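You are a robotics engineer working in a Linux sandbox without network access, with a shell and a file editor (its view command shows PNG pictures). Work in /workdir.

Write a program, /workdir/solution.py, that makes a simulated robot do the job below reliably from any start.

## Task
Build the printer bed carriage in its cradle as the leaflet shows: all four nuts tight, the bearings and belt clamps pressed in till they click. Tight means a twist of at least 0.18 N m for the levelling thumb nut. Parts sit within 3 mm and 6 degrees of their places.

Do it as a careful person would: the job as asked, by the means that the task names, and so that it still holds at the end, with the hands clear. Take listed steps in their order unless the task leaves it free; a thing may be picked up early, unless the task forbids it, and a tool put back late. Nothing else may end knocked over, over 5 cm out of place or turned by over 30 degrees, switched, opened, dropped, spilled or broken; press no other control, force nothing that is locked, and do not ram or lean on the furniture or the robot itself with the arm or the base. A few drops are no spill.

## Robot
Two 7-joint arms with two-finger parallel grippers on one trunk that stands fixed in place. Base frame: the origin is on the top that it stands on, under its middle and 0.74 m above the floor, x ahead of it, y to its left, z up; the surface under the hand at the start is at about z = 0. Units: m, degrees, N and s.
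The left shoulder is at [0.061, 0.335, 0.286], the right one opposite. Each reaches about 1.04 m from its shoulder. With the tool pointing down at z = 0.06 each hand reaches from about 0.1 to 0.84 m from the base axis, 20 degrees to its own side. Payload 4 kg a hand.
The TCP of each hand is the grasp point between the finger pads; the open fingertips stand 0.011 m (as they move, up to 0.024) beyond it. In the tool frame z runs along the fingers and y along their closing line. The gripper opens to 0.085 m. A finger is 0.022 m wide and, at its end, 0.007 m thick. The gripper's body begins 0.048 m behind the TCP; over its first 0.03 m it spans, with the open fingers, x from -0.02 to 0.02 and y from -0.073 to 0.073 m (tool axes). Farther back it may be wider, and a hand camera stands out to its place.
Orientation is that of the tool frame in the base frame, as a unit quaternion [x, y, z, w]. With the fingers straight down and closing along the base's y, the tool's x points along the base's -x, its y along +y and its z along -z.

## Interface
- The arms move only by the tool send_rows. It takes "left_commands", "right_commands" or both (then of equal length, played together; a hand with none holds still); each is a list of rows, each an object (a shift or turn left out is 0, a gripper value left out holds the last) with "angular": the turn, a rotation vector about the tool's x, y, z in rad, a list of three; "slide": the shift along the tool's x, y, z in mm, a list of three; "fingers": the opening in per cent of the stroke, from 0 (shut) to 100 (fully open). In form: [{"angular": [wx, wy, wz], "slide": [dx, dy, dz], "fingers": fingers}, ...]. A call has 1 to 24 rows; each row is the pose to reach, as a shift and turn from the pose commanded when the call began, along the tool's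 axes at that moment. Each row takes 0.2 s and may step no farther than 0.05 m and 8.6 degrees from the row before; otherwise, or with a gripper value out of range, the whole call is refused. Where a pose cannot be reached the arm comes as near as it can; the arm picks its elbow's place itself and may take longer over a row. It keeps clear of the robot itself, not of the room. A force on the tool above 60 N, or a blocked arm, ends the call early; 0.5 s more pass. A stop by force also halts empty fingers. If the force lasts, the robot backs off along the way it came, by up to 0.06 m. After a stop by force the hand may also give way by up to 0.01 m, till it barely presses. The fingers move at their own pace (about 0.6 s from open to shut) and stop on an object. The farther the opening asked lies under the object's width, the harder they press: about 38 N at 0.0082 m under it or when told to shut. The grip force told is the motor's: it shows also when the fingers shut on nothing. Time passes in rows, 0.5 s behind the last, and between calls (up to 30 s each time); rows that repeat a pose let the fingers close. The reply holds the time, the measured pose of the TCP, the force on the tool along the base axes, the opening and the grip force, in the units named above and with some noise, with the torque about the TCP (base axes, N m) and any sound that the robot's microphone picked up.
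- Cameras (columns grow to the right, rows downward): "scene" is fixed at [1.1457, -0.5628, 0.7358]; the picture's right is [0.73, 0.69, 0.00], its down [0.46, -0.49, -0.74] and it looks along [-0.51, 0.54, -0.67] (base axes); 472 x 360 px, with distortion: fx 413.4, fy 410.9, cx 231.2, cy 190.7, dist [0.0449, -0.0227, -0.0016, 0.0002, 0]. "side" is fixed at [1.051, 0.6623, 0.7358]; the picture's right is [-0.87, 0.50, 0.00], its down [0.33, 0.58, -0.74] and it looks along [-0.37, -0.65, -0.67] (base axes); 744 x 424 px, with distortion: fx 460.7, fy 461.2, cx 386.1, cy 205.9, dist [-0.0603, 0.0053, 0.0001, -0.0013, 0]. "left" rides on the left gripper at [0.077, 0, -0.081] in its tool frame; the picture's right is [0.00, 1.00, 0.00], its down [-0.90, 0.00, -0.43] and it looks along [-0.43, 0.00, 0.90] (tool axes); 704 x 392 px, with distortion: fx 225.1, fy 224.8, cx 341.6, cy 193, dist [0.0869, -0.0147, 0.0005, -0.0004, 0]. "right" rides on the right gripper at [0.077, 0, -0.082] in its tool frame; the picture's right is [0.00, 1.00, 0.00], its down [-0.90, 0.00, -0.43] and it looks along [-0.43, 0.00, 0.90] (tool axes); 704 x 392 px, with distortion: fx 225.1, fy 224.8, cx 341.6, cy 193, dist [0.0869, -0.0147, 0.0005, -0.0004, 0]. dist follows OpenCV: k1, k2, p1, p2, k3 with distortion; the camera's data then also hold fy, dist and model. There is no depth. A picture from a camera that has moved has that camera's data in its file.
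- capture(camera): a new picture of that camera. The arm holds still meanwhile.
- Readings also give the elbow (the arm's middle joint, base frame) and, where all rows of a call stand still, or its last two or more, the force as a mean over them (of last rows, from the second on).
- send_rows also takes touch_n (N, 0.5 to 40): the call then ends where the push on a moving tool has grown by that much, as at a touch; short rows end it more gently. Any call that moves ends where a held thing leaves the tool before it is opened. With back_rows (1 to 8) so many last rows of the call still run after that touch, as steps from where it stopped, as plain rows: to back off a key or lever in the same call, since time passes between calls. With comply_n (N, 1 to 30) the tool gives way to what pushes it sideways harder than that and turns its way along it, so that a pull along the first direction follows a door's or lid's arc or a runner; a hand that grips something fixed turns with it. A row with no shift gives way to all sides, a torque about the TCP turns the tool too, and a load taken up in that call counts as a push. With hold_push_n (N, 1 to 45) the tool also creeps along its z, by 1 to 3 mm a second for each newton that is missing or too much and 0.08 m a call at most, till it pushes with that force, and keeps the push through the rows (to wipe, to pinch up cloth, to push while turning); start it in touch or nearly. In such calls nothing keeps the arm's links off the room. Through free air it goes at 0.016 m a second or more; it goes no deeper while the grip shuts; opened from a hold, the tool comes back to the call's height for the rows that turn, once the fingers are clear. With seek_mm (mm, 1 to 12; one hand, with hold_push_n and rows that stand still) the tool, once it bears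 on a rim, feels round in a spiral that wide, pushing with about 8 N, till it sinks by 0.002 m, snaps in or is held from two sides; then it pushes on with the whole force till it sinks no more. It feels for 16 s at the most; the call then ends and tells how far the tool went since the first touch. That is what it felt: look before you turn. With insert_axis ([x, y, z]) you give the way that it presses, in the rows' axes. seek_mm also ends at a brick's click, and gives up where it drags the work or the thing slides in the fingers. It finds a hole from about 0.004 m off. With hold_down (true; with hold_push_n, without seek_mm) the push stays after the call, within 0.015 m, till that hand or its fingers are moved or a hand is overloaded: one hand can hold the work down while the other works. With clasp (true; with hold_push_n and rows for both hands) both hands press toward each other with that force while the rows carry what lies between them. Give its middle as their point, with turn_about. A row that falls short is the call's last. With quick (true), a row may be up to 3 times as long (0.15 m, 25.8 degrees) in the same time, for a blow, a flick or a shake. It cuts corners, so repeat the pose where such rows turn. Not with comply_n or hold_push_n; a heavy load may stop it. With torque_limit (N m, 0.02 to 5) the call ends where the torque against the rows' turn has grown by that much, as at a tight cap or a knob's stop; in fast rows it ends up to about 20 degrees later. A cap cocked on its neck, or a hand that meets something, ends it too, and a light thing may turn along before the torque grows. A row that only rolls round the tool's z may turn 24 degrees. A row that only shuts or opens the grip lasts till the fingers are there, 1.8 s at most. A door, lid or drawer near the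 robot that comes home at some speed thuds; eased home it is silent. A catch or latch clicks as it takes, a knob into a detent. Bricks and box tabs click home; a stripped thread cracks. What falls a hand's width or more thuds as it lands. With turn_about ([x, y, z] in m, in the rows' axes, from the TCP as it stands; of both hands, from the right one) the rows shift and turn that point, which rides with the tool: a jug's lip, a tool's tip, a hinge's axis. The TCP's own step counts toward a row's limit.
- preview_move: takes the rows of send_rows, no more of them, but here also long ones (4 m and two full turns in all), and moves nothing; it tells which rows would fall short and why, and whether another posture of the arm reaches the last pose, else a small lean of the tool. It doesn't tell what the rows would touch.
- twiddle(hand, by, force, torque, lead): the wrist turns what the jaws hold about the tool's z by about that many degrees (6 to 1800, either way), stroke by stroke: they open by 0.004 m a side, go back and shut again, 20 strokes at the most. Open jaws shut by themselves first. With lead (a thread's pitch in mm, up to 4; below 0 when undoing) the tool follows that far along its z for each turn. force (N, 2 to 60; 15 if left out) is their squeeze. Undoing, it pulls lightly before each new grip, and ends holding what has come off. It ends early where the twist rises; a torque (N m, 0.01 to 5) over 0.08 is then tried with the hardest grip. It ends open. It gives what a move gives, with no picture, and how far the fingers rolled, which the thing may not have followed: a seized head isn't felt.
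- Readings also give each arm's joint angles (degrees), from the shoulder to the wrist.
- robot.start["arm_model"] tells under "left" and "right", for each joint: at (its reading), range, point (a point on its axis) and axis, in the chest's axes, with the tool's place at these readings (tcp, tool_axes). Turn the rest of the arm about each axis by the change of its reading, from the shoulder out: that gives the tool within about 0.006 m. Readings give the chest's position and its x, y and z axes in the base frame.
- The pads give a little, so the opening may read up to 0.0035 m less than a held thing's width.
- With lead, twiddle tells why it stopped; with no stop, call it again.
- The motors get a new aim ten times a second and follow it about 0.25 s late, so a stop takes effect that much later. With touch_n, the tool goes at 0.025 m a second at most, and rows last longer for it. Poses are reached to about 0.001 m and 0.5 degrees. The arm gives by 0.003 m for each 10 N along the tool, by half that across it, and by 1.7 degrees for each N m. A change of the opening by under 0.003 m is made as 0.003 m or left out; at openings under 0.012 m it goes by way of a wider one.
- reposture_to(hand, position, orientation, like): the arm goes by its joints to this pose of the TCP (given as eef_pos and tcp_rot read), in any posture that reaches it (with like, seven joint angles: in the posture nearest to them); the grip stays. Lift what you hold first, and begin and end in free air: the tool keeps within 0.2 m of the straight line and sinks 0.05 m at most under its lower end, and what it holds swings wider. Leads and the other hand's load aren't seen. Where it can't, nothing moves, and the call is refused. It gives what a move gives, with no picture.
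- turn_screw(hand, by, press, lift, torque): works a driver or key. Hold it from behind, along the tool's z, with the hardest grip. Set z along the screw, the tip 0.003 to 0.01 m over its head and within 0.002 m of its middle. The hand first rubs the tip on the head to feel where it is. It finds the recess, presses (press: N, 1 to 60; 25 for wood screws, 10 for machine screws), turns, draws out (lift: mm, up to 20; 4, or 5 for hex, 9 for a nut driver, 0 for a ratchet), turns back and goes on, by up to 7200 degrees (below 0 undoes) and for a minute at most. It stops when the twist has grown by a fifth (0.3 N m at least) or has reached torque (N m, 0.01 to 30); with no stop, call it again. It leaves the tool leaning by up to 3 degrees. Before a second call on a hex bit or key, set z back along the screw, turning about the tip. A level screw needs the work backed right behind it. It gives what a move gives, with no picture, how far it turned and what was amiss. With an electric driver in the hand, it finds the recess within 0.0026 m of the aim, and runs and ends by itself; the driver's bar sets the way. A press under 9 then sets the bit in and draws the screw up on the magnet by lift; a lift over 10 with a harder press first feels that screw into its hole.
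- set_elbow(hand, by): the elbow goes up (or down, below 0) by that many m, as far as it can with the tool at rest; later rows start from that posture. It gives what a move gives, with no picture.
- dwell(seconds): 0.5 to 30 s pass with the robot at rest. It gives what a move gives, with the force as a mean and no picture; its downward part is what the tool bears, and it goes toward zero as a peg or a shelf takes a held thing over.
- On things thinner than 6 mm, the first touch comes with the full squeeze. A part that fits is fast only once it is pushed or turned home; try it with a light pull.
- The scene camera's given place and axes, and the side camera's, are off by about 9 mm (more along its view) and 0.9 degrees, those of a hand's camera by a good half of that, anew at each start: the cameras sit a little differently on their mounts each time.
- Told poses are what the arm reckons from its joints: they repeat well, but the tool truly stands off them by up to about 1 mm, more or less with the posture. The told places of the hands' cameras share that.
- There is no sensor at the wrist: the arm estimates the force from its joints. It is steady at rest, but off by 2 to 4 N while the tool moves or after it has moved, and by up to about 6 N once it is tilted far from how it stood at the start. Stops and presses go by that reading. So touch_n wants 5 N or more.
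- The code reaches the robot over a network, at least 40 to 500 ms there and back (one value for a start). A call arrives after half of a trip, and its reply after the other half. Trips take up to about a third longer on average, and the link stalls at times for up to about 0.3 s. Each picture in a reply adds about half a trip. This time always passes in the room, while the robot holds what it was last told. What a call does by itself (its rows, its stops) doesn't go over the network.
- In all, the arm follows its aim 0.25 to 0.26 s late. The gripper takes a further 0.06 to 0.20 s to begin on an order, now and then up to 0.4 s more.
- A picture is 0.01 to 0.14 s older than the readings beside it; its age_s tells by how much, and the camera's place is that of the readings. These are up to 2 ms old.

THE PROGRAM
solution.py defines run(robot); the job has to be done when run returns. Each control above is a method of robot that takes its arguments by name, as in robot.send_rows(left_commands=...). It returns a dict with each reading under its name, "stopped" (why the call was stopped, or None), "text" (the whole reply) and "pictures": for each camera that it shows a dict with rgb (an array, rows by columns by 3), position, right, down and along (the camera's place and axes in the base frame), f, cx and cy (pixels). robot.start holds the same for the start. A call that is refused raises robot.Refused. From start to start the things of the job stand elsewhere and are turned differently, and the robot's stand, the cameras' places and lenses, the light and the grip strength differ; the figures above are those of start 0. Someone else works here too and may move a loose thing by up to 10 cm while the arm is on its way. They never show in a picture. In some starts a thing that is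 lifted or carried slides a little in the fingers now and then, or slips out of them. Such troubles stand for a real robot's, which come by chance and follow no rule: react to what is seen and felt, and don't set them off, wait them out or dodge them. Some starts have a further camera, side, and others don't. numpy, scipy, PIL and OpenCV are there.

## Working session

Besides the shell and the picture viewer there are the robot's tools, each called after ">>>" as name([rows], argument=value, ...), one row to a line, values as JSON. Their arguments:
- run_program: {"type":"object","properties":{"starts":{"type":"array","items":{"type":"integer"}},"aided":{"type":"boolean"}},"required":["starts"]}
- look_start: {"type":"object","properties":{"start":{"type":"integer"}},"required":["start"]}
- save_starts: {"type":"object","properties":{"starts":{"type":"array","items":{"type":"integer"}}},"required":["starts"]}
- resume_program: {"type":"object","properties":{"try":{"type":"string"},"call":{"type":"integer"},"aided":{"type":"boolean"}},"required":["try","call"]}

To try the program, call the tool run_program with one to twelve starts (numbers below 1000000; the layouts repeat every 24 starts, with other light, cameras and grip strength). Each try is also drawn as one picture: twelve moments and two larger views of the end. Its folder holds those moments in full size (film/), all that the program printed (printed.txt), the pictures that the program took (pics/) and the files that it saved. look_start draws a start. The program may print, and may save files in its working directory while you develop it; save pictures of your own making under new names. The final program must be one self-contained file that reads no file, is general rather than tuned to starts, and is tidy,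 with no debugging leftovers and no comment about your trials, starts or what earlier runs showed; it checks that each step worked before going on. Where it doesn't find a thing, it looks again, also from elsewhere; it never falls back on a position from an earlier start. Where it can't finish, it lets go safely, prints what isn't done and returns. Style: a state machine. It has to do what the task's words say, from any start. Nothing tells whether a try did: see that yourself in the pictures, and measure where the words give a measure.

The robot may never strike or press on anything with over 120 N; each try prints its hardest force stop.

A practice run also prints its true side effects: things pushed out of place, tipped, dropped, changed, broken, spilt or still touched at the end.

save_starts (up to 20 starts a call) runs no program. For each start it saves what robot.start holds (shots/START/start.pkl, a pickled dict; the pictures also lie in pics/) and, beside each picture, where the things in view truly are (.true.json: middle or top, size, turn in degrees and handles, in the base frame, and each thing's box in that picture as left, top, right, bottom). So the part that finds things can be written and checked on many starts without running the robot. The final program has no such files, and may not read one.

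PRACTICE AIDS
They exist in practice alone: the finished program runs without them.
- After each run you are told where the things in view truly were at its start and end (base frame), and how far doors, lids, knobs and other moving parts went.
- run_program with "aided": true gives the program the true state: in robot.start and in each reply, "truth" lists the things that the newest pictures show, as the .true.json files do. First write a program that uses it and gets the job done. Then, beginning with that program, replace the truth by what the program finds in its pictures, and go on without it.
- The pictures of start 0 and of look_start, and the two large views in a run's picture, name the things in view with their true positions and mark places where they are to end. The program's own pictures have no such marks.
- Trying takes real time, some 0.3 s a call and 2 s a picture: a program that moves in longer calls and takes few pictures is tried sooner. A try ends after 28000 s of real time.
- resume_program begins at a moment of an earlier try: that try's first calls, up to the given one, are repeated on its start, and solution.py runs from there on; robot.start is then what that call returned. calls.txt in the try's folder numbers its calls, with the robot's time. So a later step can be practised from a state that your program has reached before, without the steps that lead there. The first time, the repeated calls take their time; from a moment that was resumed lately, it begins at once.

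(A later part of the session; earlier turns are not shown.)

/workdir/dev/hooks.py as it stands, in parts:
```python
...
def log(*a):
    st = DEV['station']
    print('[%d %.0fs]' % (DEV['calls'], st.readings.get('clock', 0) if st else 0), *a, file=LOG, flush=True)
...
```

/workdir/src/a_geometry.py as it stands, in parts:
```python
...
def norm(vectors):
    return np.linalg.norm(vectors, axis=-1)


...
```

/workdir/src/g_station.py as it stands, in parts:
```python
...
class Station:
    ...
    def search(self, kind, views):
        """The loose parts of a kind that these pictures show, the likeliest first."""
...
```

```bash
cd /workdir; for d in runs/029*; do echo == $d; grep "RESULT\|TROUBLE\|Error\|INSPECT belt" $d/log.txt | awk '/INSPECT/{n++; if(n<3||n>4)next} {print}' | sed 's/ truth (\[[^]]*\],/ true/; s/mid \[[^]]*\]//' | cut -c1-150; done
```

```text
== runs/029_start120
[199 471s] INSPECT belt clamp 0.91 0.05 -0.18 0.91 L0.88 tilt 0 level True  truth None
[216 504s] TROUBLE the right arm did not arrive: stopped in row 7 (right hand): the held thing left the tool; the commanded pose is now the measured o
[328 742s] TROUBLE the left arm did not arrive: stopped in row 5 (left hand): the held thing left the tool; the commanded pose is now the measured one
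[502 1121s] INSPECT belt clamp 0.89 0.04 -0.03 0.90 L0.87 tilt 0 level True  truth None
[549 1220s] RESULT belt clamp [] attempts 1 ok
[611 1367s] RESULT linear bearing [] attempts 1 ok
[669 1504s] RESULT thumb nut [] attempts 1 ok
[778 1770s] RESULT linear bearing [] attempts 1 ok
[837 1906s] RESULT thumb nut [] attempts 1 ok
[867 1995s] TROUBLE outer the fingers met something beside the belt clamp
== runs/029_start121
[200 424s] INSPECT belt clamp 0.88 -0.17 0.13 0.73 0.89 -0.07 -0.02 0.90 L0.87 tilt 0 level True  truth None
[219 470s] INSPECT belt clamp 0.89 0.93 -0.03 0.89 L0.89 tilt 180 level True  truth None
[611 1195s] RESULT belt clamp [] attempts 1 ok
[671 1315s] TROUBLE no hand can take the linear bearing to its place
[704 1386s] TROUBLE no hand can take the linear bearing to its place
[736 1455s] TROUBLE no hand can take the linear bearing to its place
[741 1467s] RESULT linear bearing [] attempts 3 ok
[803 1602s] TROUBLE no hand can take the linear bearing to its place
[836 1675s] TROUBLE no hand can take the linear bearing to its place
[868 1746s] TROUBLE no hand can take the linear bearing to its place
[873 1758s] RESULT thumb nut [] attempts 3 ok
[999 2015s] TROUBLE no hand can take the linear bearing to its place
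[1032 2086s] TROUBLE no hand can take the linear bearing to its place
[1064 2156s] TROUBLE no hand can take the linear bearing to its place
[1069 2169s] RESULT belt clamp [('clamp', [80, 0, 22], 90), ('bearing', [-83, -22, 21], 158), ('clamp', [66, 20, 23], 0)] attempts 3 LOST
[1125 2286s] TROUBLE no hand can take the linear bearing to its place
[1157 2356s] TROUBLE no hand can take the linear bearing to its place
[1190 2427s] TROUBLE no hand can take the linear bearing to its place
[1195 2439s] RESULT linear bearing [('bearing', [-2, -17, 45], 64)] attempts 3 LOST
== runs/029_start122
[229 521s] INSPECT belt clamp 0.92 0.62 0.36 0.93 L0.88 tilt 0 level True  true 0.0, 0)
[249 578s] INSPECT belt clamp 0.91 0.44 0.89 L0.91 tilt 180 level True  true -81.0, 180)
[611 1376s] RESULT belt clamp [('clamp', [-79, 15, 21], 90)] attempts 1 LOST
[667 1505s] RESULT linear bearing [] attempts 1 ok
[724 1634s] RESULT thumb nut [] attempts 1 ok
[837 1905s] RESULT belt clamp [('clamp', [-21, 86, 19], 0)] attempts 1 ok
[935 2146s] RESULT linear bearing [('bearing', [0, 41, 48], 0)] attempts 1 ok
[993 2283s] RESULT thumb nut [] attempts 1 ok
[1017 2337s] TROUBLE outer the left arm did not arrive: stopped in row 4 (left hand): the held thing left the tool; the commanded pose is now the meas
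== runs/029_start124
[163 357s] INSPECT belt clamp 0.93 0.17 0.04 -0.07 -0.11 0.92 L0.92 tilt 180 level True  true -1.0, 180)
[182 405s] INSPECT belt clamp 0.90 0.92 L0.91 tilt 0 level True  true 0.0, 0)
[512 1006s] RESULT belt clamp [] attempts 1 ok
[568 1119s] TROUBLE no hand can take the linear bearing to its place
[600 1189s] TROUBLE no hand can take the linear bearing to its place
[631 1259s] TROUBLE no hand can take the linear bearing to its place
[636 1271s] RESULT linear bearing [('bearing', [-77, 37, 21], 45)] attempts 3 LOST
[691 1385s] RESULT thumb nut [] attempts 1 ok
[830 1654s] RESULT belt clamp [('clamp', [70, 15, 21], 90)] attempts 1 LOST
[917 1824s] RESULT linear bearing [('bearing', [19, 92, 18], 35)] attempts 1 ok
[978 1956s] RESULT thumb nut [] attempts 1 ok
[1034 2067s] RESULT linear bearing [] attempts 1 ok
[1122 2258s] RESULT belt clamp [('clamp', [-39, 27, 45], 90)] attempts 1 LOST
== runs/029_start126
[116 257s] TROUBLE the belt clamp slipped out of the fingers
[356 756s] TROUBLE the left arm did not arrive: stopped in row 8 (left hand): the held thing left the tool; the commanded pose is now the measured one
[461 966s] INSPECT belt clamp -0.17 0.89 0.12 0.01 -0.07 tilt 90 level True  true 76.0, 90)
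[476 989s] TROUBLE outer the belt clamp slipped out of the fingers
[556 1164s] RESULT linear bearing [] attempts 1 ok
[620 1316s] RESULT thumb nut [] attempts 1 ok
[641 1371s] INSPECT belt clamp 0.90 0.92 L0.92 tilt 180 level True  true 160.0, 180)
[784 1660s] RESULT belt clamp [('clamp', [117, 11, 17], 90)] attempts 1 ok
[845 1802s] RESULT linear bearing [] attempts 1 ok
[903 1930s] RESULT thumb nut [] attempts 1 ok
[910 1950s] TROUBLE outer no camera can be brought close
[1095 2339s] RESULT belt clamp [('clamp', [-12, 17, 47], 0)] attempts 1 ok
== runs/029_start128
[227 496s] INSPECT belt clamp 0.90 0.07 0.90 L0.91 tilt 180 level True  truth None
[246 548s] INSPECT belt clamp 0.89 0.19 0.06 0.15 0.02 0.13 -0.02 0.90 L0.88 tilt 0 level True  truth None
[619 1283s] RESULT belt clamp [] attempts 1 ok
[722 1518s] RESULT linear bearing [('bearing', [0, -45, 48], 0)] attempts 1 ok
[785 1666s] RESULT thumb nut [] attempts 1 ok
[849 1806s] RESULT belt clamp [] attempts 1 ok
[934 1995s] RESULT linear bearing [('bearing', [67, 42, 21], 173)] attempts 1 LOST
[1020 2193s] RESULT thumb nut [('nut', [74, -43, 20], 180)] attempts 1 LOST
[1128 2451s] RESULT linear bearing [('bearing', [-18, 43, 51], 29)] attempts 1 ok
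== runs/029_start130
[196 434s] INSPECT belt clamp 0.89 0.94 0.91 L0.90 tilt 0 level True  truth None
[215 485s] INSPECT belt clamp 0.91 0.06 -0.06 0.88 0.92 L0.92 tilt 180 level True  truth None
[244 546s] TROUBLE the right arm did not arrive: stopped in row 7 (right hand): the held thing left the tool; the commanded pose is now the measured o
[576 1215s] RESULT belt clamp [] attempts 1 ok
[683 1450s] RESULT linear bearing [] attempts 1 ok
[747 1597s] RESULT thumb nut [] attempts 1 ok
[914 1955s] RESULT belt clamp [('clamp', [-28, -24, 45], 90), ('clamp', [-81, 0, 22], 90)] attempts 1 LOST
[976 2091s] TROUBLE no hand can take the linear bearing to its place
[1010 2172s] TROUBLE no hand can take the linear bearing to its place
[1044 2253s] TROUBLE no hand can take the linear bearing to its place
[1049 2266s] RESULT linear bearing [('bearing', [-58, 13, 21], 152)] attempts 3 LOST
[1176 2551s] TROUBLE no hand can take the thumb nut to its place
[1243 2707s] TROUBLE no hand can take the thumb nut to its place
[1311 2866s] TROUBLE no hand can take the thumb nut to its place
[1318 2888s] RESULT thumb nut [('nut', [86, -43, 28], 90)] attempts 3 LOST
== runs/029_start132
[193 462s] INSPECT belt clamp 0.92 0.91 L0.91 tilt 180 level True  truth None
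[214 519s] INSPECT belt clamp 0.93 0.20 0.92 L0.89 tilt 0 level True  truth None
[619 1383s] RESULT belt clamp [] attempts 1 ok
[676 1508s] RESULT linear bearing [] attempts 1 ok
[733 1636s] RESULT thumb nut [] attempts 1 ok
[819 1818s] RESULT belt clamp [] attempts 1 ok
[877 1947s] RESULT linear bearing [] attempts 1 ok
[933 2074s] RESULT thumb nut [] attempts 1 ok
[940 2095s] TROUBLE outer no camera can be brought close
[1106 2492s] TROUBLE the belt clamp is not where it should be
[1151 2606s] TROUBLE the belt clamp is not where it should be
[1196 2720s] TROUBLE the belt clamp is not where it should be
[1199 2726s] RESULT belt clamp [('clamp', [-93, 23, 23], 0), ('bearing', [-37, 34, 21], 34), ('clamp', [-73, 0, 23], 180)] attempts 3 LOST
== runs/029_start134
[201 434s] INSPECT belt clamp 0.90 0.31 0.92 L0.91 tilt 180 level True  true 160.0, 180)
[220 483s] INSPECT belt clamp 0.92 0.09 0.25 0.93 L0.90 tilt 0 level True  true -60.0, 0)
[368 778s] TROUBLE the fingers missed the levelling spring
[665 1401s] TROUBLE the belt clamp is not where it should be
[730 1548s] TROUBLE the belt clamp is not where it should be
[795 1696s] TROUBLE the belt clamp is not where it should be
[799 1705s] RESULT belt clamp [('clamp', [51, 69, 22], 90)] attempts 3 LOST
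[860 1835s] TROUBLE no hand can take the linear bearing to its place
[892 1904s] TROUBLE no hand can take the linear bearing to its place
[924 1975s] TROUBLE no hand can take the linear bearing to its place
[929 1988s] RESULT linear bearing [('bearing', [-78, 26, 21], 166)] attempts 3 LOST
[1005 2153s] TROUBLE no hand can take the thumb nut to its place
[1047 2247s] TROUBLE no hand can take the thumb nut to its place
[1089 2340s] TROUBLE no hand can take the thumb nut to its place
[1093 2351s] RESULT thumb nut [('nut', [-6, -26, 48], 31)] attempts 3 LOST
== runs/029_start136
[202 467s] INSPECT belt clamp 0.92 0.51 0.90 L0.91 tilt 180 level True  truth None
[221 518s] INSPECT belt clamp 0.91 0.18 0.91 L0.92 tilt 0 level True  truth None
[600 1281s] RESULT belt clamp [('clamp', [-7, -2, 59], 0)] attempts 1 ok
[689 1487s] RESULT linear bearing [('bearing', [0, -45, 48], 0)] attempts 1 ok
[747 1620s] RESULT thumb nut [] attempts 1 ok
[838 1832s] RESULT belt clamp [('clamp', [-61, -34, 23], 0)] attempts 1 LOST
[934 2032s] RESULT linear bearing [('bearing', [27, 74, 21], 112)] attempts 1 ok
[997 2175s] RESULT thumb nut [] attempts 1 ok
[1065 2333s] TROUBLE no hand can take the linear bearing to its place
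[1099 2414s] TROUBLE no hand can take the linear bearing to its place
[1133 2494s] TROUBLE no hand can take the linear bearing to its place
[1138 2509s] RESULT linear bearing [('bearing', [15, -25, 45], 21)] attempts 3 LOST
== runs/029_start138
[169 386s] INSPECT belt clamp 0.90 -0.19 -0.04 0.91 L0.88 tilt 0 level True  true -40.0, 0)
[187 431s] INSPECT belt clamp 0.92 0.94 0.92 L0.94 tilt 180 level True  true 161.0, 180)
[582 1269s] RESULT belt clamp [('clamp', [6, 20, 46], 90)] attempts 1 ok
[683 1507s] RESULT linear bearing [('bearing', [29, -22, 45], 135)] attempts 1 ok
[755 1674s] TROUBLE no hand can take the thumb nut to its place
[798 1780s] TROUBLE no hand can take the thumb nut to its place
[840 1888s] TROUBLE no hand can take the thumb nut to its place
[843 1895s] RESULT thumb nut [('nut', [85, 25, 20], 0)] attempts 3 LOST
[954 2121s] RESULT belt clamp [] attempts 1 ok
[1037 2332s] RESULT linear bearing [('bearing', [-57, -28, 35], 51)] attempts 1 LOST
== runs/029_start140
[108 256s] TROUBLE the fingers met something beside the belt clamp
[477 1063s] RESULT belt clamp [('clamp', [-71, -36, 23], 180)] attempts 1 LOST
[538 1203s] TROUBLE no hand can take the linear bearing to its place
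[571 1283s] TROUBLE no hand can take the linear bearing to its place
[604 1362s] TROUBLE no hand can take the linear bearing to its place
[609 1377s] RESULT linear bearing [('bearing', [-87, 37, 21], 132)] attempts 3 LOST
[712 1625s] RESULT thumb nut [('nut', [105, 88, 16], 3)] attempts 1 ok
[720 1647s] INSPECT belt clamp 0.86 tilt 90 level True  true 1.0, 90)
[810 1845s] INSPECT belt clamp 0.93 0.63 0.24 0.22 0.22 0.26 -0.18 0.92 L0.92 tilt 90 level True  true -57.0, 90)
[827 1889s] TROUBLE the fingers missed the belt clamp
[881 2017s] TROUBLE the fingers missed the belt clamp
[940 2157s] TROUBLE the fingers missed the belt clamp
[946 2167s] RESULT belt clamp [('clamp', [2, 24, 45], 90)] attempts 3 LOST
[1039 2369s] RESULT linear bearing [('bearing', [-2, -44, 48], 22)] attempts 1 ok
```

```bash
cd /workdir && python3 - <<'E'
import glob,re,numpy as np
f=lambda s:np.array([float(x) for x in s.split()])
for d in sorted(glob.glob('runs/02[3-9]*')):
    L=open(d+'/log.txt').read().split('\n'); plan=None; cr=None
    for i,l in enumerate(L):
        m=re.search(r'PLAN (.*?) (left|right) .*from \[(.*?)\] to \[(.*?)\] goal (\S+)',l)
        if m:
            plan=m
            if 'bed' in m.group(1) and m.group(5)!='None': cr=f(m.group(4))
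        if 'send_rows' in l and 'left the tool' in l and plan:
            p=f(re.search(r'\[([-\d. ]+)\] F',l).group(1)); a=f(plan.group(3)); b=f(plan.group(4))
            over = cr is not None and abs(p[0]-cr[0])<105 and abs(p[1]-cr[1])<125
            print(d[5:],plan.group(1).split()[-1],'goal',plan.group(5),'went %.0f of %.0f up %.0f'%(np.linalg.norm((p-a)[:2]),np.linalg.norm((b-a)[:2]),p[2]-a[2]),'OVER' if over else '')
E
sed -n '/^\[10[0-8] /p' runs/029_start140/log.txt | cut -c1-220; sed -n '/^\[1\(0[5-9]\|1[0-6]\) /p' runs/029_start126/log.txt | cut -c1-220;  sed -n '/^\[4\(6[1-9]\|7[0-6]\) /p' runs/029_start126/log.txt | cut -c1-220
```

```text
023_start13 spring goal 0 went 228 of 382 up 61 OVER
023_start14 spring goal 0 went 229 of 345 up 51 
025_start33 spring goal 0 went 392 of 392 up 25 
026_start27 nut goal None went 255 of 254 up 56 
026_start29 bed goal 0 went 238 of 237 up 32 OVER
026_start42 plate goal 0 went 1 of 269 up 21 
027_start66 bed goal 0 went 112 of 273 up 35 
027_start66 bed goal 0 went 120 of 212 up 28 OVER
027_start66 bearing goal 0 went 66 of 474 up 39 
027_start71 bed goal 0 went 1 of 257 up 21 
027_start71 bearing goal 0 went 192 of 304 up 49 OVER
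027_start79 bearing goal 0 went 322 of 434 up 59 
027_start81 bed goal None went 92 of 95 up 30 
027_start81 nut goal None went 141 of 515 up 30 
028_start102 bearing goal 36 went 61 of 229 up 29 
028_start102 spring goal 0 went 174 of 496 up 40 
028_start102 nut goal 0 went 73 of 124 up 48 
028_start111 spring goal 3 went 51 of 137 up 38 OVER
028_start111 spring goal 0 went 78 of 394 up 35 
028_start117 spring goal 1 went 23 of 224 up 33 
028_start96 bed goal 0 went 1 of 323 up 20 
028_start96 spring goal 0 went 56 of 508 up 34 
028_start98 spring goal 1 went 150 of 339 up 40 OVER
028_start98 nut goal 0 went 386 of 389 up 41 OVER
029_start120 bed goal 0 went 105 of 323 up 39 
029_start120 spring goal 1 went 10 of 64 up 34 OVER
029_start122 bearing goal 0 went 2 of 150 up 20 
029_start126 spring goal 0 went 133 of 497 up 37 
029_start126 bearing goal 0 went 35 of 283 up 33 
029_start126 nut goal 0 went 330 of 578 up 48 
029_start130 bearing goal 1 went 71 of 302 up 26 
[100 244s] send_rows right 12  [413.9  44.5  66.8] F [-1.8  2.5  0.5] T [-0.04 -0.29  0.19] w26.0 g0  
[102 246s] view 20 right
[102 246s] measure belt clamp sup 0.85 n 35 moved (-0.6 0.0 -0.0 | -0.0 -0.0 -1.4) mid [379.33  50.73   8.  ] yaw 78.6 truth ([0.38, 0.05, 0.008], -100.0, 90)
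[103 248s] send_rows right 7 {'touch_n': 12} [396.2  47.9  38.5] F [-3.   1.5 -0.8] T [ 0.02 -0.2   0.14] w26.0 g0  
[104 250s] send_rows right 2  [395.6  47.4  39.3] F [-5.1  2.3 -0.5] T [-0.06 -0.36  0.18] w26.0 g0  
[105 251s] send_rows right 2  [395.5  47.3  39.2] F [-4.3  0.6  1.1] T [ 0.15 -0.45  0.01] w26.0 g0  
[106 252s] send_rows right 2  [396.1  47.5  38.9] F [-1.4  3.3 -2.6] T [-0.11  0.16  0.32] w26.0 g0  
[107 254s] send_rows right 2  [396.2  47.5  39.3] F [-2.8  1.3  0.5] T [ 0.02 -0.35  0.17] w26.0 g0  
[108 256s] send_rows right 7 {'touch_n': 6} [395.7  46.9  32.1] F [-3.   1.3  0.3] T [-0.01 -0.15  0.07] w25.6 g0 stopped in row 7 (right hand): the force on the tool changed by as much as was asked; the commanded pose n
[108 256s] TROUBLE the fingers met something beside the belt clamp
[105 234s] send_rows right 1  [ 387.6 -559.2  329.8] F [1.9 0.9 1.5] T [-0.35  0.32 -0.09] w26.4 g0  
[106 240s] send_rows right 24  [ 582.2 -120.9  196.1] F [3.4 0.5 1.4] T [-0.33  0.31  0.16] w26.4 g0  
[107 244s] send_rows right 18  [481.3 183.1  67.3] F [3.6 2.9 1.1] T [-0.46  0.31  0.21] w26.4 g0  
[108 248s] reposture_to right   [481.5 182.7  67.2] F [ 2.4  0.9 -0.4] T [-0.13  0.25  0.14] w26.4 g0  
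[110 249s] view 22 right
[110 249s] measure belt clamp sup 0.93 n 38 moved (-0.3 0.0 -0.0 | 0.0 0.0 0.0) mid [475.87 217.24   8.  ] yaw 8.7 truth ([0.476, 0.217, 0.008], 8.0, 90)
[111 251s] send_rows right 7 {'touch_n': 12} [478.6 200.2  38.6] F [3.6 1.  0.7] T [-0.19  0.23  0.21] w26.4 g0  
[112 253s] send_rows right 6 {'touch_n': 6} [478.2 200.3  27.3] F [2.7 2.  0.8] T [-0.36  0.14  0.19] w26.4 g0  
[113 254s] send_rows right 1  [478.2 200.2  27.2] F [2.7 1.9 0.9] T [-0.35  0.13  0.19] w18.0 g32  
[115 256s] view 23 right
[115 256s] sight belt clamp sup 0.96 n 26 slip (-0.3 0.0 0.1 | 0.1 0.9 -0.1) true-seat (array([ 0.41, -0.21, -0.01]), 90)
[116 257s] send_rows right 4  [478.1 200.6  47. ] F [ 2.5  2.3 -0.6] T [-0.29  0.23  0.1 ] w18.0 g0  
[116 257s] TROUBLE the belt clamp slipped out of the fingers
[461 966s] view 81 left
[461 966s] measure belt clamp sup 0.64 n 57 moved (0.1 -0.0 -0.0 | 0.0 0.0 -1.1) mid [445.18 212.13   8.  ] yaw -8.3 truth ([0.445, 0.212, 0.009], 76.0, 90)
[461 966s] INSPECT belt clamp -0.17 0.89 0.12 0.01 -0.07 tilt 90 level True mid [445.18 212.13   8.  ] truth ([0.445, 0.212, 0.009], 76.0, 90)
[461 966s] PLAN belt clamp left w18 lean -40 50 from [442.86 196.14  27.81] to [ 649.94 -180.     26.15] goal None cost 5.4 0.8s
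[462 969s] send_rows left 1  [424.3 205.5  78.3] F [-1.1  0.7  0.6] T [-0.15 -0.12 -0.09] w25.9 g0  
[463 974s] send_rows left 24  [430.2 185.6  71.6] F [-1.4  0.  -0.6] T [ 0.3  -0.15  0.05] w25.9 g0  
[464 976s] send_rows left 4  [440.9 180.3  68.4] F [-0.3  1.   0.6] T [0.12 0.06 0.02] w25.9 g0  
[466 977s] view 82 left
[466 977s] measure belt clamp sup 0.71 n 30 moved (2.1 2.7 0.0 | 0.0 -0.0 -6.5) mid [446.19 215.1    8.  ] yaw 165.3 truth ([0.445, 0.212, 0.009], 76.0, 90)
[467 979s] send_rows left 7 {'touch_n': 12} [441.5 199.1  39.8] F [-0.8 -1.2  0.9] T [ 0.22 -0.08  0.22] w25.9 g0  
[468 980s] send_rows left 2  [441.9 199.   39.9] F [-1.6  0.3 -0.5] T [ 0.14 -0.19 -0.15] w25.9 g0  
[469 981s] send_rows left 2  [441.8 200.   40. ] F [-1.3 -0.7  1.1] T [ 0.22 -0.12  0.  ] w25.9 g0  
[470 982s] send_rows left 2  [441.9 199.2  39.2] F [-0.5  0.5  0.3] T [0.17 0.12 0.11] w25.9 g0  
[471 983s] send_rows left 2  [442.  199.4  39.5] F [0.3 0.4 0.2] T [0.2  0.29 0.22] w25.9 g0  
[472 985s] send_rows left 6 {'touch_n': 6} [442.4 199.7  28. ] F [-0.9  0.2  0.7] T [ 0.12 -0.04  0.15] w25.9 g0  
[473 986s] send_rows left 1  [442.4 199.5  28.1] F [-0.8  0.2  0.9] T [ 0.11 -0.03  0.16] w16.3 g33  
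[475 987s] view 83 left
[475 987s] sight belt clamp sup 0.81 n 25 slip (-1.2 -0.0 0.3 | 0.1 1.4 -0.1) true-seat (array([-1.41, -3.04,  1.  ]), 90)
[476 989s] send_rows left 4  [442.4 199.5  47.9] F [-0.4  0.  -1.6] T [ 0.37 -0.06 -0.09] w16.1 g0  
[476 989s] TROUBLE outer the belt clamp slipped out of the fingers
```

```bash
cd /workdir && wc -l src/*.py && ls dev && ls runs | tail -30
```

```text
  153 src/a_geometry.py
  104 src/b_robot.py
  109 src/c_view.py
  167 src/d_fit.py
  215 src/e_parts.py
  183 src/ee_find.py
  181 src/f_arm.py
  252 src/g_station.py
  111 src/h_plan.py
  190 src/i_handle.py
  255 src/j_job.py
 1920 total
all.sh
build.py
calib0.py
cam.py
col.py
colplot.py
colstat.pkl
colstat.py
crad.py
cradles.pkl
drops.py
edge.py
hooks.py
kin.py
lib0.py
lib1.py
load.py
m1.py
m2.py
meas.py
mkstate.py
mont.py
nat.py
plot.py
reg.sh
sil.py
slips.py
sub.py
sum.py
sv.py
t_b.py
t_cal.py
t_cl.py
t_clamp.py
t_clamp2.py
t_crop.py
t_false.py
t_find.py
t_flat.py
t_insp.py
t_lens.py
t_m.py
t_nut.py
t_plan.py
t_reg.py
t_route.py
t_sim.py
t_spr.py
t_start.py
t_swing.py
t_upon.py
t_v.py
t_yel.py
truth.py
tv.py
x_base.py
x_drop.py
x_dropA.py
x_dropB.py
x_dropC.py
x_first.py
x_job.py
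x_land.py
x_loc.py
x_nut.py
x_nut2.py
x_nut3.py
x_nut4.py
x_off.py
x_press.py
x_step.py
x_survey.py
xl.npy
xr.npy
027_start76
027_start79
027_start80
027_start81
027_start84
027_start86
028_start101
028_start102
028_start106
028_start107
028_start109
028_start111
028_start112
028_start115
028_start117
028_start96
028_start98
028_start99
029_start120
029_start121
029_start122
029_start124
029_start126
029_start128
029_start130
029_start132
029_start134
029_start136
029_start138
029_start140
```

```bash
cd /workdir && cat src/a_geometry.py src/b_robot.py src/c_view.py
```

```text
"""Builds the printer bed carriage in its cradle.

Order of work, as on the leaflet: bed, springs, carriage plate, thumb nuts, bearings, belt clamps.
Lengths are in metres and angles in radians; part drawings are given in millimetres.
A pose is a 4 x 4 matrix in the base frame unless said otherwise.
"""
from collections import Counter, namedtuple
from contextlib import suppress
from dataclasses import dataclass, replace
from functools import partial
from itertools import product

import cv2
import numpy as np
from scipy.optimize import least_squares
from scipy.sparse.csgraph import dijkstra
from scipy.spatial.transform import Rotation

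MM = 0.001
DEG = np.pi / 180
X, Y, Z = np.eye(3)


class Trouble(Exception):
    """A step did not go as planned."""


# ---------------------------------------------------------------- geometry

def pose(position=(0, 0, 0), turn=(0, 0, 0)):
    matrix = np.eye(4)
    matrix[:3, :3] = Rotation.from_rotvec(turn).as_matrix()
    matrix[:3, 3] = position
    return matrix


def shift(x=0.0, y=0.0, z=0.0):
    return pose((x, y, z))


def spin(axis, angle):
    return pose(turn=axis * angle)


def inverse(matrix):
    return np.linalg.inv(matrix)


def carry(matrix, points):
    return np.asarray(points) @ matrix[:3, :3].T + matrix[:3, 3]


def placed(matrix, solids):
    return [carry(matrix, solid) for solid in solids]


def turn_of(matrix):
    return Rotation.from_matrix(matrix[:3, :3]).as_rotvec()


def yaw_of(matrix):
    return np.arctan2(matrix[1, 0], matrix[0, 0])


def tilt_of(matrix):
    return np.arccos(np.clip(matrix[2, 2], -1, 1))


def norm(vectors):
    return np.linalg.norm(vectors, axis=-1)


def apart(first, second):
    """Level distance between two poses."""
    return norm(first[:2, 3] - second[:2, 3])


def between(first, second, share):
    blend = first @ pose(turn=share * turn_of(inverse(first) @ second))
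    blend[:3, 3] = first[:3, 3] + share * (second[:3, 3] - first[:3, 3])
    return blend


def raised(matrix, height):
    return shift(z=height) @ matrix


def pointing(heading, lean):
    """The tool pointing down, its camera toward the heading and its fingers leaning that way."""
    return spin(Z, heading) @ spin(Y, -lean) @ spin(X, np.pi)


def block(x0, x1, y0, y1, z0, z1):
    """Corners of a box drawn in millimetres."""
    return np.array(list(product((x0, x1), (y0, y1), (z0, z1)))) * MM


def rod(x, y, z0, z1, radius, sides=24):
    """Corners of an upright cylinder drawn in millimetres."""
    angles = np.arange(sides) * 2 * np.pi / sides
    return np.array([(x + radius * np.cos(a), y + radius * np.sin(a), z) for z in (z0, z1) for a in angles]) * MM


def covers(place, solids, point, margin=0.0):
    """Whether a point lies over or under the outline box of some solids."""
    corners, local = np.vstack(solids)[:, :2], carry(inverse(place), point)[:2]
    return bool((local >= corners.min(0) - margin).all() and (local <= corners.max(0) + margin).all())


def balls_of(solids):
    """Points all over the outline boxes of some solids, as balls of no size."""
    points = [np.array(list(product(*(np.linspace(low, high, int((high - low) / 0.014) + 2)
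                                      for low, high in zip(solid.min(0), solid.max(0)))))) for solid in solids]
    return np.pad(np.vstack(points), ((0, 0), (0, 1)))


def moved_balls(matrix, balls):
    return np.column_stack([carry(matrix, balls[:, :3]), balls[:, 3]])


def lowest(balls):
    return (balls[:, 2] - balls[:, 3]).min()


class Obstacles:
    """Boxes and balls that the arm has to keep off."""

    def __init__(self):
        self.frames, self.halves = [], []
        self.balls = np.zeros((0, 4))

    def add(self, place, solids):
        for solid in solids:
            low, high = solid.min(0), solid.max(0)
            self.frames.append(inverse(place @ pose((low + high) / 2))[:3])
            self.halves.append((high - low) / 2)

    def add_balls(self, balls):
        self.balls = np.vstack([self.balls, balls])

    def gaps(self, balls):
        """For each of these balls (x, y, z, radius), the gap to the nearest obstacle."""
        centres = balls[:, :3]
        frames = np.array(self.frames)
        beyond = np.abs(centres @ frames[:, :, :3].transpose(0, 2, 1) + frames[:, None, :, 3])
        beyond -= np.array(self.halves)[:, None]
        to_boxes = norm(np.maximum(beyond, 0)) + np.minimum(beyond.max(-1), 0)
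        to_balls = norm(centres - self.balls[:, None, :3]) - self.balls[:, 3:]
        return np.vstack([to_boxes, to_balls]).min(0) - balls[:, 3]

    def clearance(self, balls):
        """The least gap between any of these balls and the obstacles or the bench."""
        return min(self.gaps(balls).min(), lowest(balls))
# ---------------------------------------------------------------- the robot's build

STROKE = 0.085
PAD_HALF_WIDTH = 0.011
PAD_THICKNESS = 0.007
PAD_LENGTH = 0.0375
CAMERA_AT = np.array([0.077, 0.0, -0.081])
CAMERA_LOOKS = np.array([-0.43, 0.0, 0.903])
CAMERA_DOWN = np.array([-0.903, 0.0, -0.43])
HAND_BALLS = np.array([(0, 22, -69, 21), (0, -22, -69, 21), (0, 0, -105, 39), (0, 0, -140, 43), (0, 0, -180, 48),
                       (0, 0, -225, 52), (0, 0, -268, 58), (0, 0, -310, 68), (82, 0, -92, 30),
                       (50, 0, -120, 24), (50, 0, -168, 34),
                       *product((-45,), (-17, 0, 17), (-92, -107, -122), (13,))]) * MM
TRUNK = [block(-85, 85, -85, 85, 0, 130), block(-60, 60, -60, 60, 0, 900)]

# For each joint: the range that may be used and the range that is comfortable, in degrees.
JOINT_USABLE = np.array([(-165, 165), (-20, 110), (-1, 1), (17, 141), (-140, 140), (14, 112), (-163, 163)]) * DEG
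JOINT_EASY = np.array([(-120, 120), (0, 80), (-1, 1), (45, 125), (-50, 50), (35, 95), (-100, 100)]) * DEG
JOINT_STRAIN = np.array([0.3, 1.0, 0.0, 12.0, 0.6, 7.0, 1.0])


def reach_of_fingers(opening):
    """How far the fingertips stand beyond the TCP; the pads swing on links as they shut."""
    link, open_offset = 0.05715, 0.0376
    offset = open_offset - (STROKE - opening) / 2
    return 0.0105 + np.sqrt(link ** 2 - offset ** 2) - np.sqrt(link ** 2 - open_offset ** 2)


def hand_balls(opening):
    """The hand as balls (x, y, z, radius) in the tool frame; the pads are a lattice of points."""
    tip, half = reach_of_fingers(opening), opening / 2
    finger = [(x, half + y, tip - z, 0.0) for x in np.linspace(-PAD_HALF_WIDTH, PAD_HALF_WIDTH, 6)
              for y in (0, PAD_THICKNESS / 2, PAD_THICKNESS) for z in (0, 0.005, 0.011, 0.018)]
    finger += [(0, half + 0.007, tip - 0.018, 0.007), (0, half + 0.009, tip - 0.032, 0.011),
               (0, half + 0.013, tip - 0.050, 0.017), (0, 0.5 * half + 0.031, -0.066, 0.021)]
    finger = np.array(finger)
    return np.vstack([finger, finger * (1, -1, 1, 1), HAND_BALLS])


def finger_solids(opening):
    """The fingers as they hide things from the hand's camera, in the tool frame."""
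    tip, half = reach_of_fingers(opening) / MM, opening / 2 / MM
    pad = block(-11, 11, half, half + 7, tip - 38, tip - 1)
    holder = np.vstack([block(-7, 7, half, half + 13, tip - 12, tip - 11),
                        block(-13, 13, half + 2, half + 20, tip - 50, tip - 42)])
    links = np.vstack([block(-19, 19, half + 2, half + 24, tip - 44, tip - 42), block(-20, 20, 8, 80, -62, -60),
                       block(-15, 15, half + 20, half + 44, tip - 56, tip - 48)])
    palm = block(-25, 25, 0, 40, -70, -51)
    return [solid * (1, side, 1) for solid in (pad, holder, links, palm) for side in (1, -1)]


class Kinematics:
    """One arm's joints, with a closed solution for the posture that has the elbow straight up."""

    def __init__(self, model, readings):
        chest = pose(readings["chest position"])
        chest[:3, :3] = np.array(readings["chest axes"]).T
        self.points = carry(chest, model["point"])
        self.axes = np.array(model["axis"]) @ chest[:3, :3].T
        self.axes /= norm(self.axes)[:, None]
        self.tool = chest @ pose(model["tcp"], Rotation.from_matrix(np.array(model["tool_axes"]).T).as_rotvec())
        self.points, self.axes, self.tool = self.forward(-np.radians(model["at"]))
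        self.signs = np.sign(self.axes[:, 1] + self.axes[:, 2])
        self.shoulder = np.append(self.points[0, :2], self.points[1, 2])
        self.upper_arm, self.forearm, self.hand = np.diff(np.append(self.points[1::2, 2], self.tool[2, 3]))

    def forward(self, joints):
        """Points on the joints, their axes and the tool's pose."""
        motion = np.eye(4)
        points, axes = [], []
        for point, axis, step in zip(self.points, self.axes,
                                     Rotation.from_rotvec(self.axes * joints[:, None]).as_matrix()):
            points.append(carry(motion, point))
            axes.append(motion[:3, :3] @ axis)
            motion[:3, 3] += motion[:3, :3] @ (point - step @ point)
            motion[:3, :3] = motion[:3, :3] @ step
        return np.array(points), np.array(axes), motion @ self.tool

    def solve(self, poses):
        """Joint angles and strain for each pose; the strain is infinite for a pose out of reach."""
        poses = np.reshape(poses, (-1, 4, 4))
        wrist = poses[:, :3, 3] - self.hand * poses[:, :3, 2] - self.shoulder
        swing = np.arctan2(wrist[:, 1], wrist[:, 0])
        cosine = (norm(wrist) ** 2 - self.upper_arm ** 2 - self.forearm ** 2) / (2 * self.upper_arm * self.forearm)
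        elbow = np.arccos(np.clip(cosine, -1, 1))
        lift = np.arctan2(norm(wrist[:, :2]), wrist[:, 2]) - np.arctan2(
            self.forearm * np.sin(elbow), self.upper_arm + self.forearm * np.cos(elbow))
        forearm = Rotation.from_euler("ZY", np.column_stack([swing, lift + elbow])).as_matrix()
        rest = forearm.transpose(0, 2, 1) @ poses[:, :3, :3] @ self.tool[:3, :3].T
        joints = np.column_stack([swing, lift, 0 * lift, elbow, np.arctan2(rest[:, 1, 2], rest[:, 0, 2]),
                                  np.arccos(np.clip(rest[:, 2, 2], -1, 1)), np.arctan2(rest[:, 2, 1], -rest[:, 2, 0])])
        strain = (joints - np.clip(joints, *JOINT_EASY.T)) ** 2 @ JOINT_STRAIN
        strain[(joints != np.clip(joints, *JOINT_USABLE.T)).any(1)] = np.inf
        return joints * self.signs, strain

    def link_balls(self, joints):
        """Upper arm and forearm as balls, and the tool's pose."""
        points, _, tool = self.forward(joints)
        shoulder, elbow, wrist = points[1::2]
        centres = [shoulder + share * (elbow - shoulder) for share in np.linspace(0.3, 1, 6)]
        centres += [elbow + share * (wrist - elbow) for share in np.linspace(0.2, 0.8, 4)]
        return np.column_stack([centres, np.full(len(centres), 0.062)]), tool


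# ---------------------------------------------------------------- pictures

class View:
    """A picture with its camera's pose; `screens` are solids in front of it, such as the fingers."""

    def __init__(self, picture, gains=np.ones(3)):
        self.rgb = picture["rgb"]
        self.balance(gains)
        axes = np.column_stack([picture["right"], picture["down"], picture["along"]])
        self.pose = pose(picture["position"], Rotation.from_matrix(axes).as_rotvec())
        self.focal = np.array([picture["f"], picture.get("fy", picture["f"])], float)
        self.centre = np.array([picture["cx"], picture["cy"]], float)
        self.distortion = np.array(picture.get("dist", np.zeros(5)), float)
        self.size = np.array(self.rgb.shape[1::-1])
        self.tool = None
        self.screens = []

    @property
    def eye(self):
        return self.pose[:3, 3]

    def mount(self, mount):
        """Sets where the camera sits on the tool."""
        self.pose = self.tool @ mount

    def balance(self, gains):
        self.rgb = (self.rgb * gains).astype(np.float32)
        self.maps = {}

    def map(self, colour):
        """How much each pixel has a colour; the last two maps are kept."""
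        if colour not in self.maps:
            self.maps = dict([*list(self.maps.items())[-1:], (colour, colour(self.rgb).astype(np.float32))])
        return self.maps[colour]

    def flatten(self, points):
        """Where the points would show without the lens's distortion, per unit of focal length."""
        local = (np.asarray(points) - self.eye) @ self.pose[:3, :3]
        return local[..., :2] / np.maximum(local[..., 2:], 0.002)

    def project(self, points):
        flat = self.flatten(points)
        x, y = flat[..., 0], flat[..., 1]
        k1, k2, p1, p2, k3 = self.distortion
        square = np.minimum(x * x + y * y, 3.0)
        radial = 1 + square * (k1 + square * (k2 + square * k3))
        bent = np.stack([x * radial + 2 * p1 * x * y + p2 * (square + 2 * np.minimum(x * x, 3.0)),
                         y * radial + 2 * p2 * x * y + p1 * (square + 2 * np.minimum(y * y, 3.0))], -1)
        return bent * self.focal + self.centre

    def meet(self, pixel, height):
        """Where the sight line through a pixel comes down to a height."""
        lens = np.array([(self.focal[0], 0, self.centre[0]), (0, self.focal[1], self.centre[1]), (0, 0, 1)])
        sight = self.pose[:3, :3] @ np.append(cv2.undistortPoints(np.array([[pixel]], float), lens, self.distortion), 1)
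        return self.eye + sight * (height - self.eye[2]) / min(sight[2], -0.001)

    def inside(self, pixels, margin=0):
        return ((pixels >= margin) & (pixels <= self.size - 1 - margin)).all(-1)

    def shows(self, point, mask):
        pixel = self.project(point)
        return bool(self.inside(pixel) and mask[int(pixel[1]), int(pixel[0])])

    def paint(self, solids):
        """A mask of the pixels that these convex solids cover."""
        mask = np.zeros(self.rgb.shape[:2], np.uint8)
        for solid in solids:
            ring = solid[cv2.convexHull(self.flatten(solid).astype(np.float32), returnPoints=False)[:, 0]]
            shares = np.linspace(0, 1, 4, endpoint=False)[:, None]
            ring = (ring[:, None] + shares * (np.roll(ring, -1, 0) - ring)[:, None]).reshape(-1, 3)
            corners = np.clip(self.project(ring), -3000, 3000)
            cv2.fillPoly(mask, [np.round(corners * 16).astype(np.int32)], 1, shift=4)
        return mask > 0

    def clear(self, screens=()):
        """A mask of the pixels that no screen hides."""
        return ~widen(self.paint([*self.screens, *screens]), 2)


class Chart:
    """A level grid over the bench, on which pictures are laid out as if seen from straight above."""

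    def __init__(self, middle, half_size, cell, height):
        self.cell, self.height = cell, height
        self.origin = np.asarray(middle[:2]) - half_size
        xs, ys = (np.arange(int(2 * half / cell) + 1) * cell for half in np.broadcast_to(half_size, 2))
        self.points = np.stack(np.broadcast_arrays(self.origin[0] + xs[:, None], self.origin[1] + ys, height), -1)

    def overlay(self, views, colour, screens=()):
        """How much each cell has a colour, as a mean over the views that show it; steep and near views count most."""
        total, weights = 0.0, 1e-6
        for view in views:
            pixels = view.project(self.points).astype(np.float32)
            shown = cv2.remap(view.clear(screens).astype(np.float32), pixels, None, cv2.INTER_NEAREST)
            weight = shown * (view.eye[2] / norm(self.points - view.eye) ** 2) ** 2
            total = total + weight * cv2.remap(view.map(colour), pixels, None, cv2.INTER_LINEAR)
            weights = weights + weight
        return (total / weights).astype(np.float32)


def widen(mask, pixels):
    return cv2.dilate(mask.astype(np.uint8), np.ones((2 * pixels + 1, 2 * pixels + 1), np.uint8)) > 0


def soft(value, low, high):
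    """0 at `low` and beyond, rising to 1 at `high` and beyond."""
    return np.clip((value - low) / (high - low), 0, 1)
```

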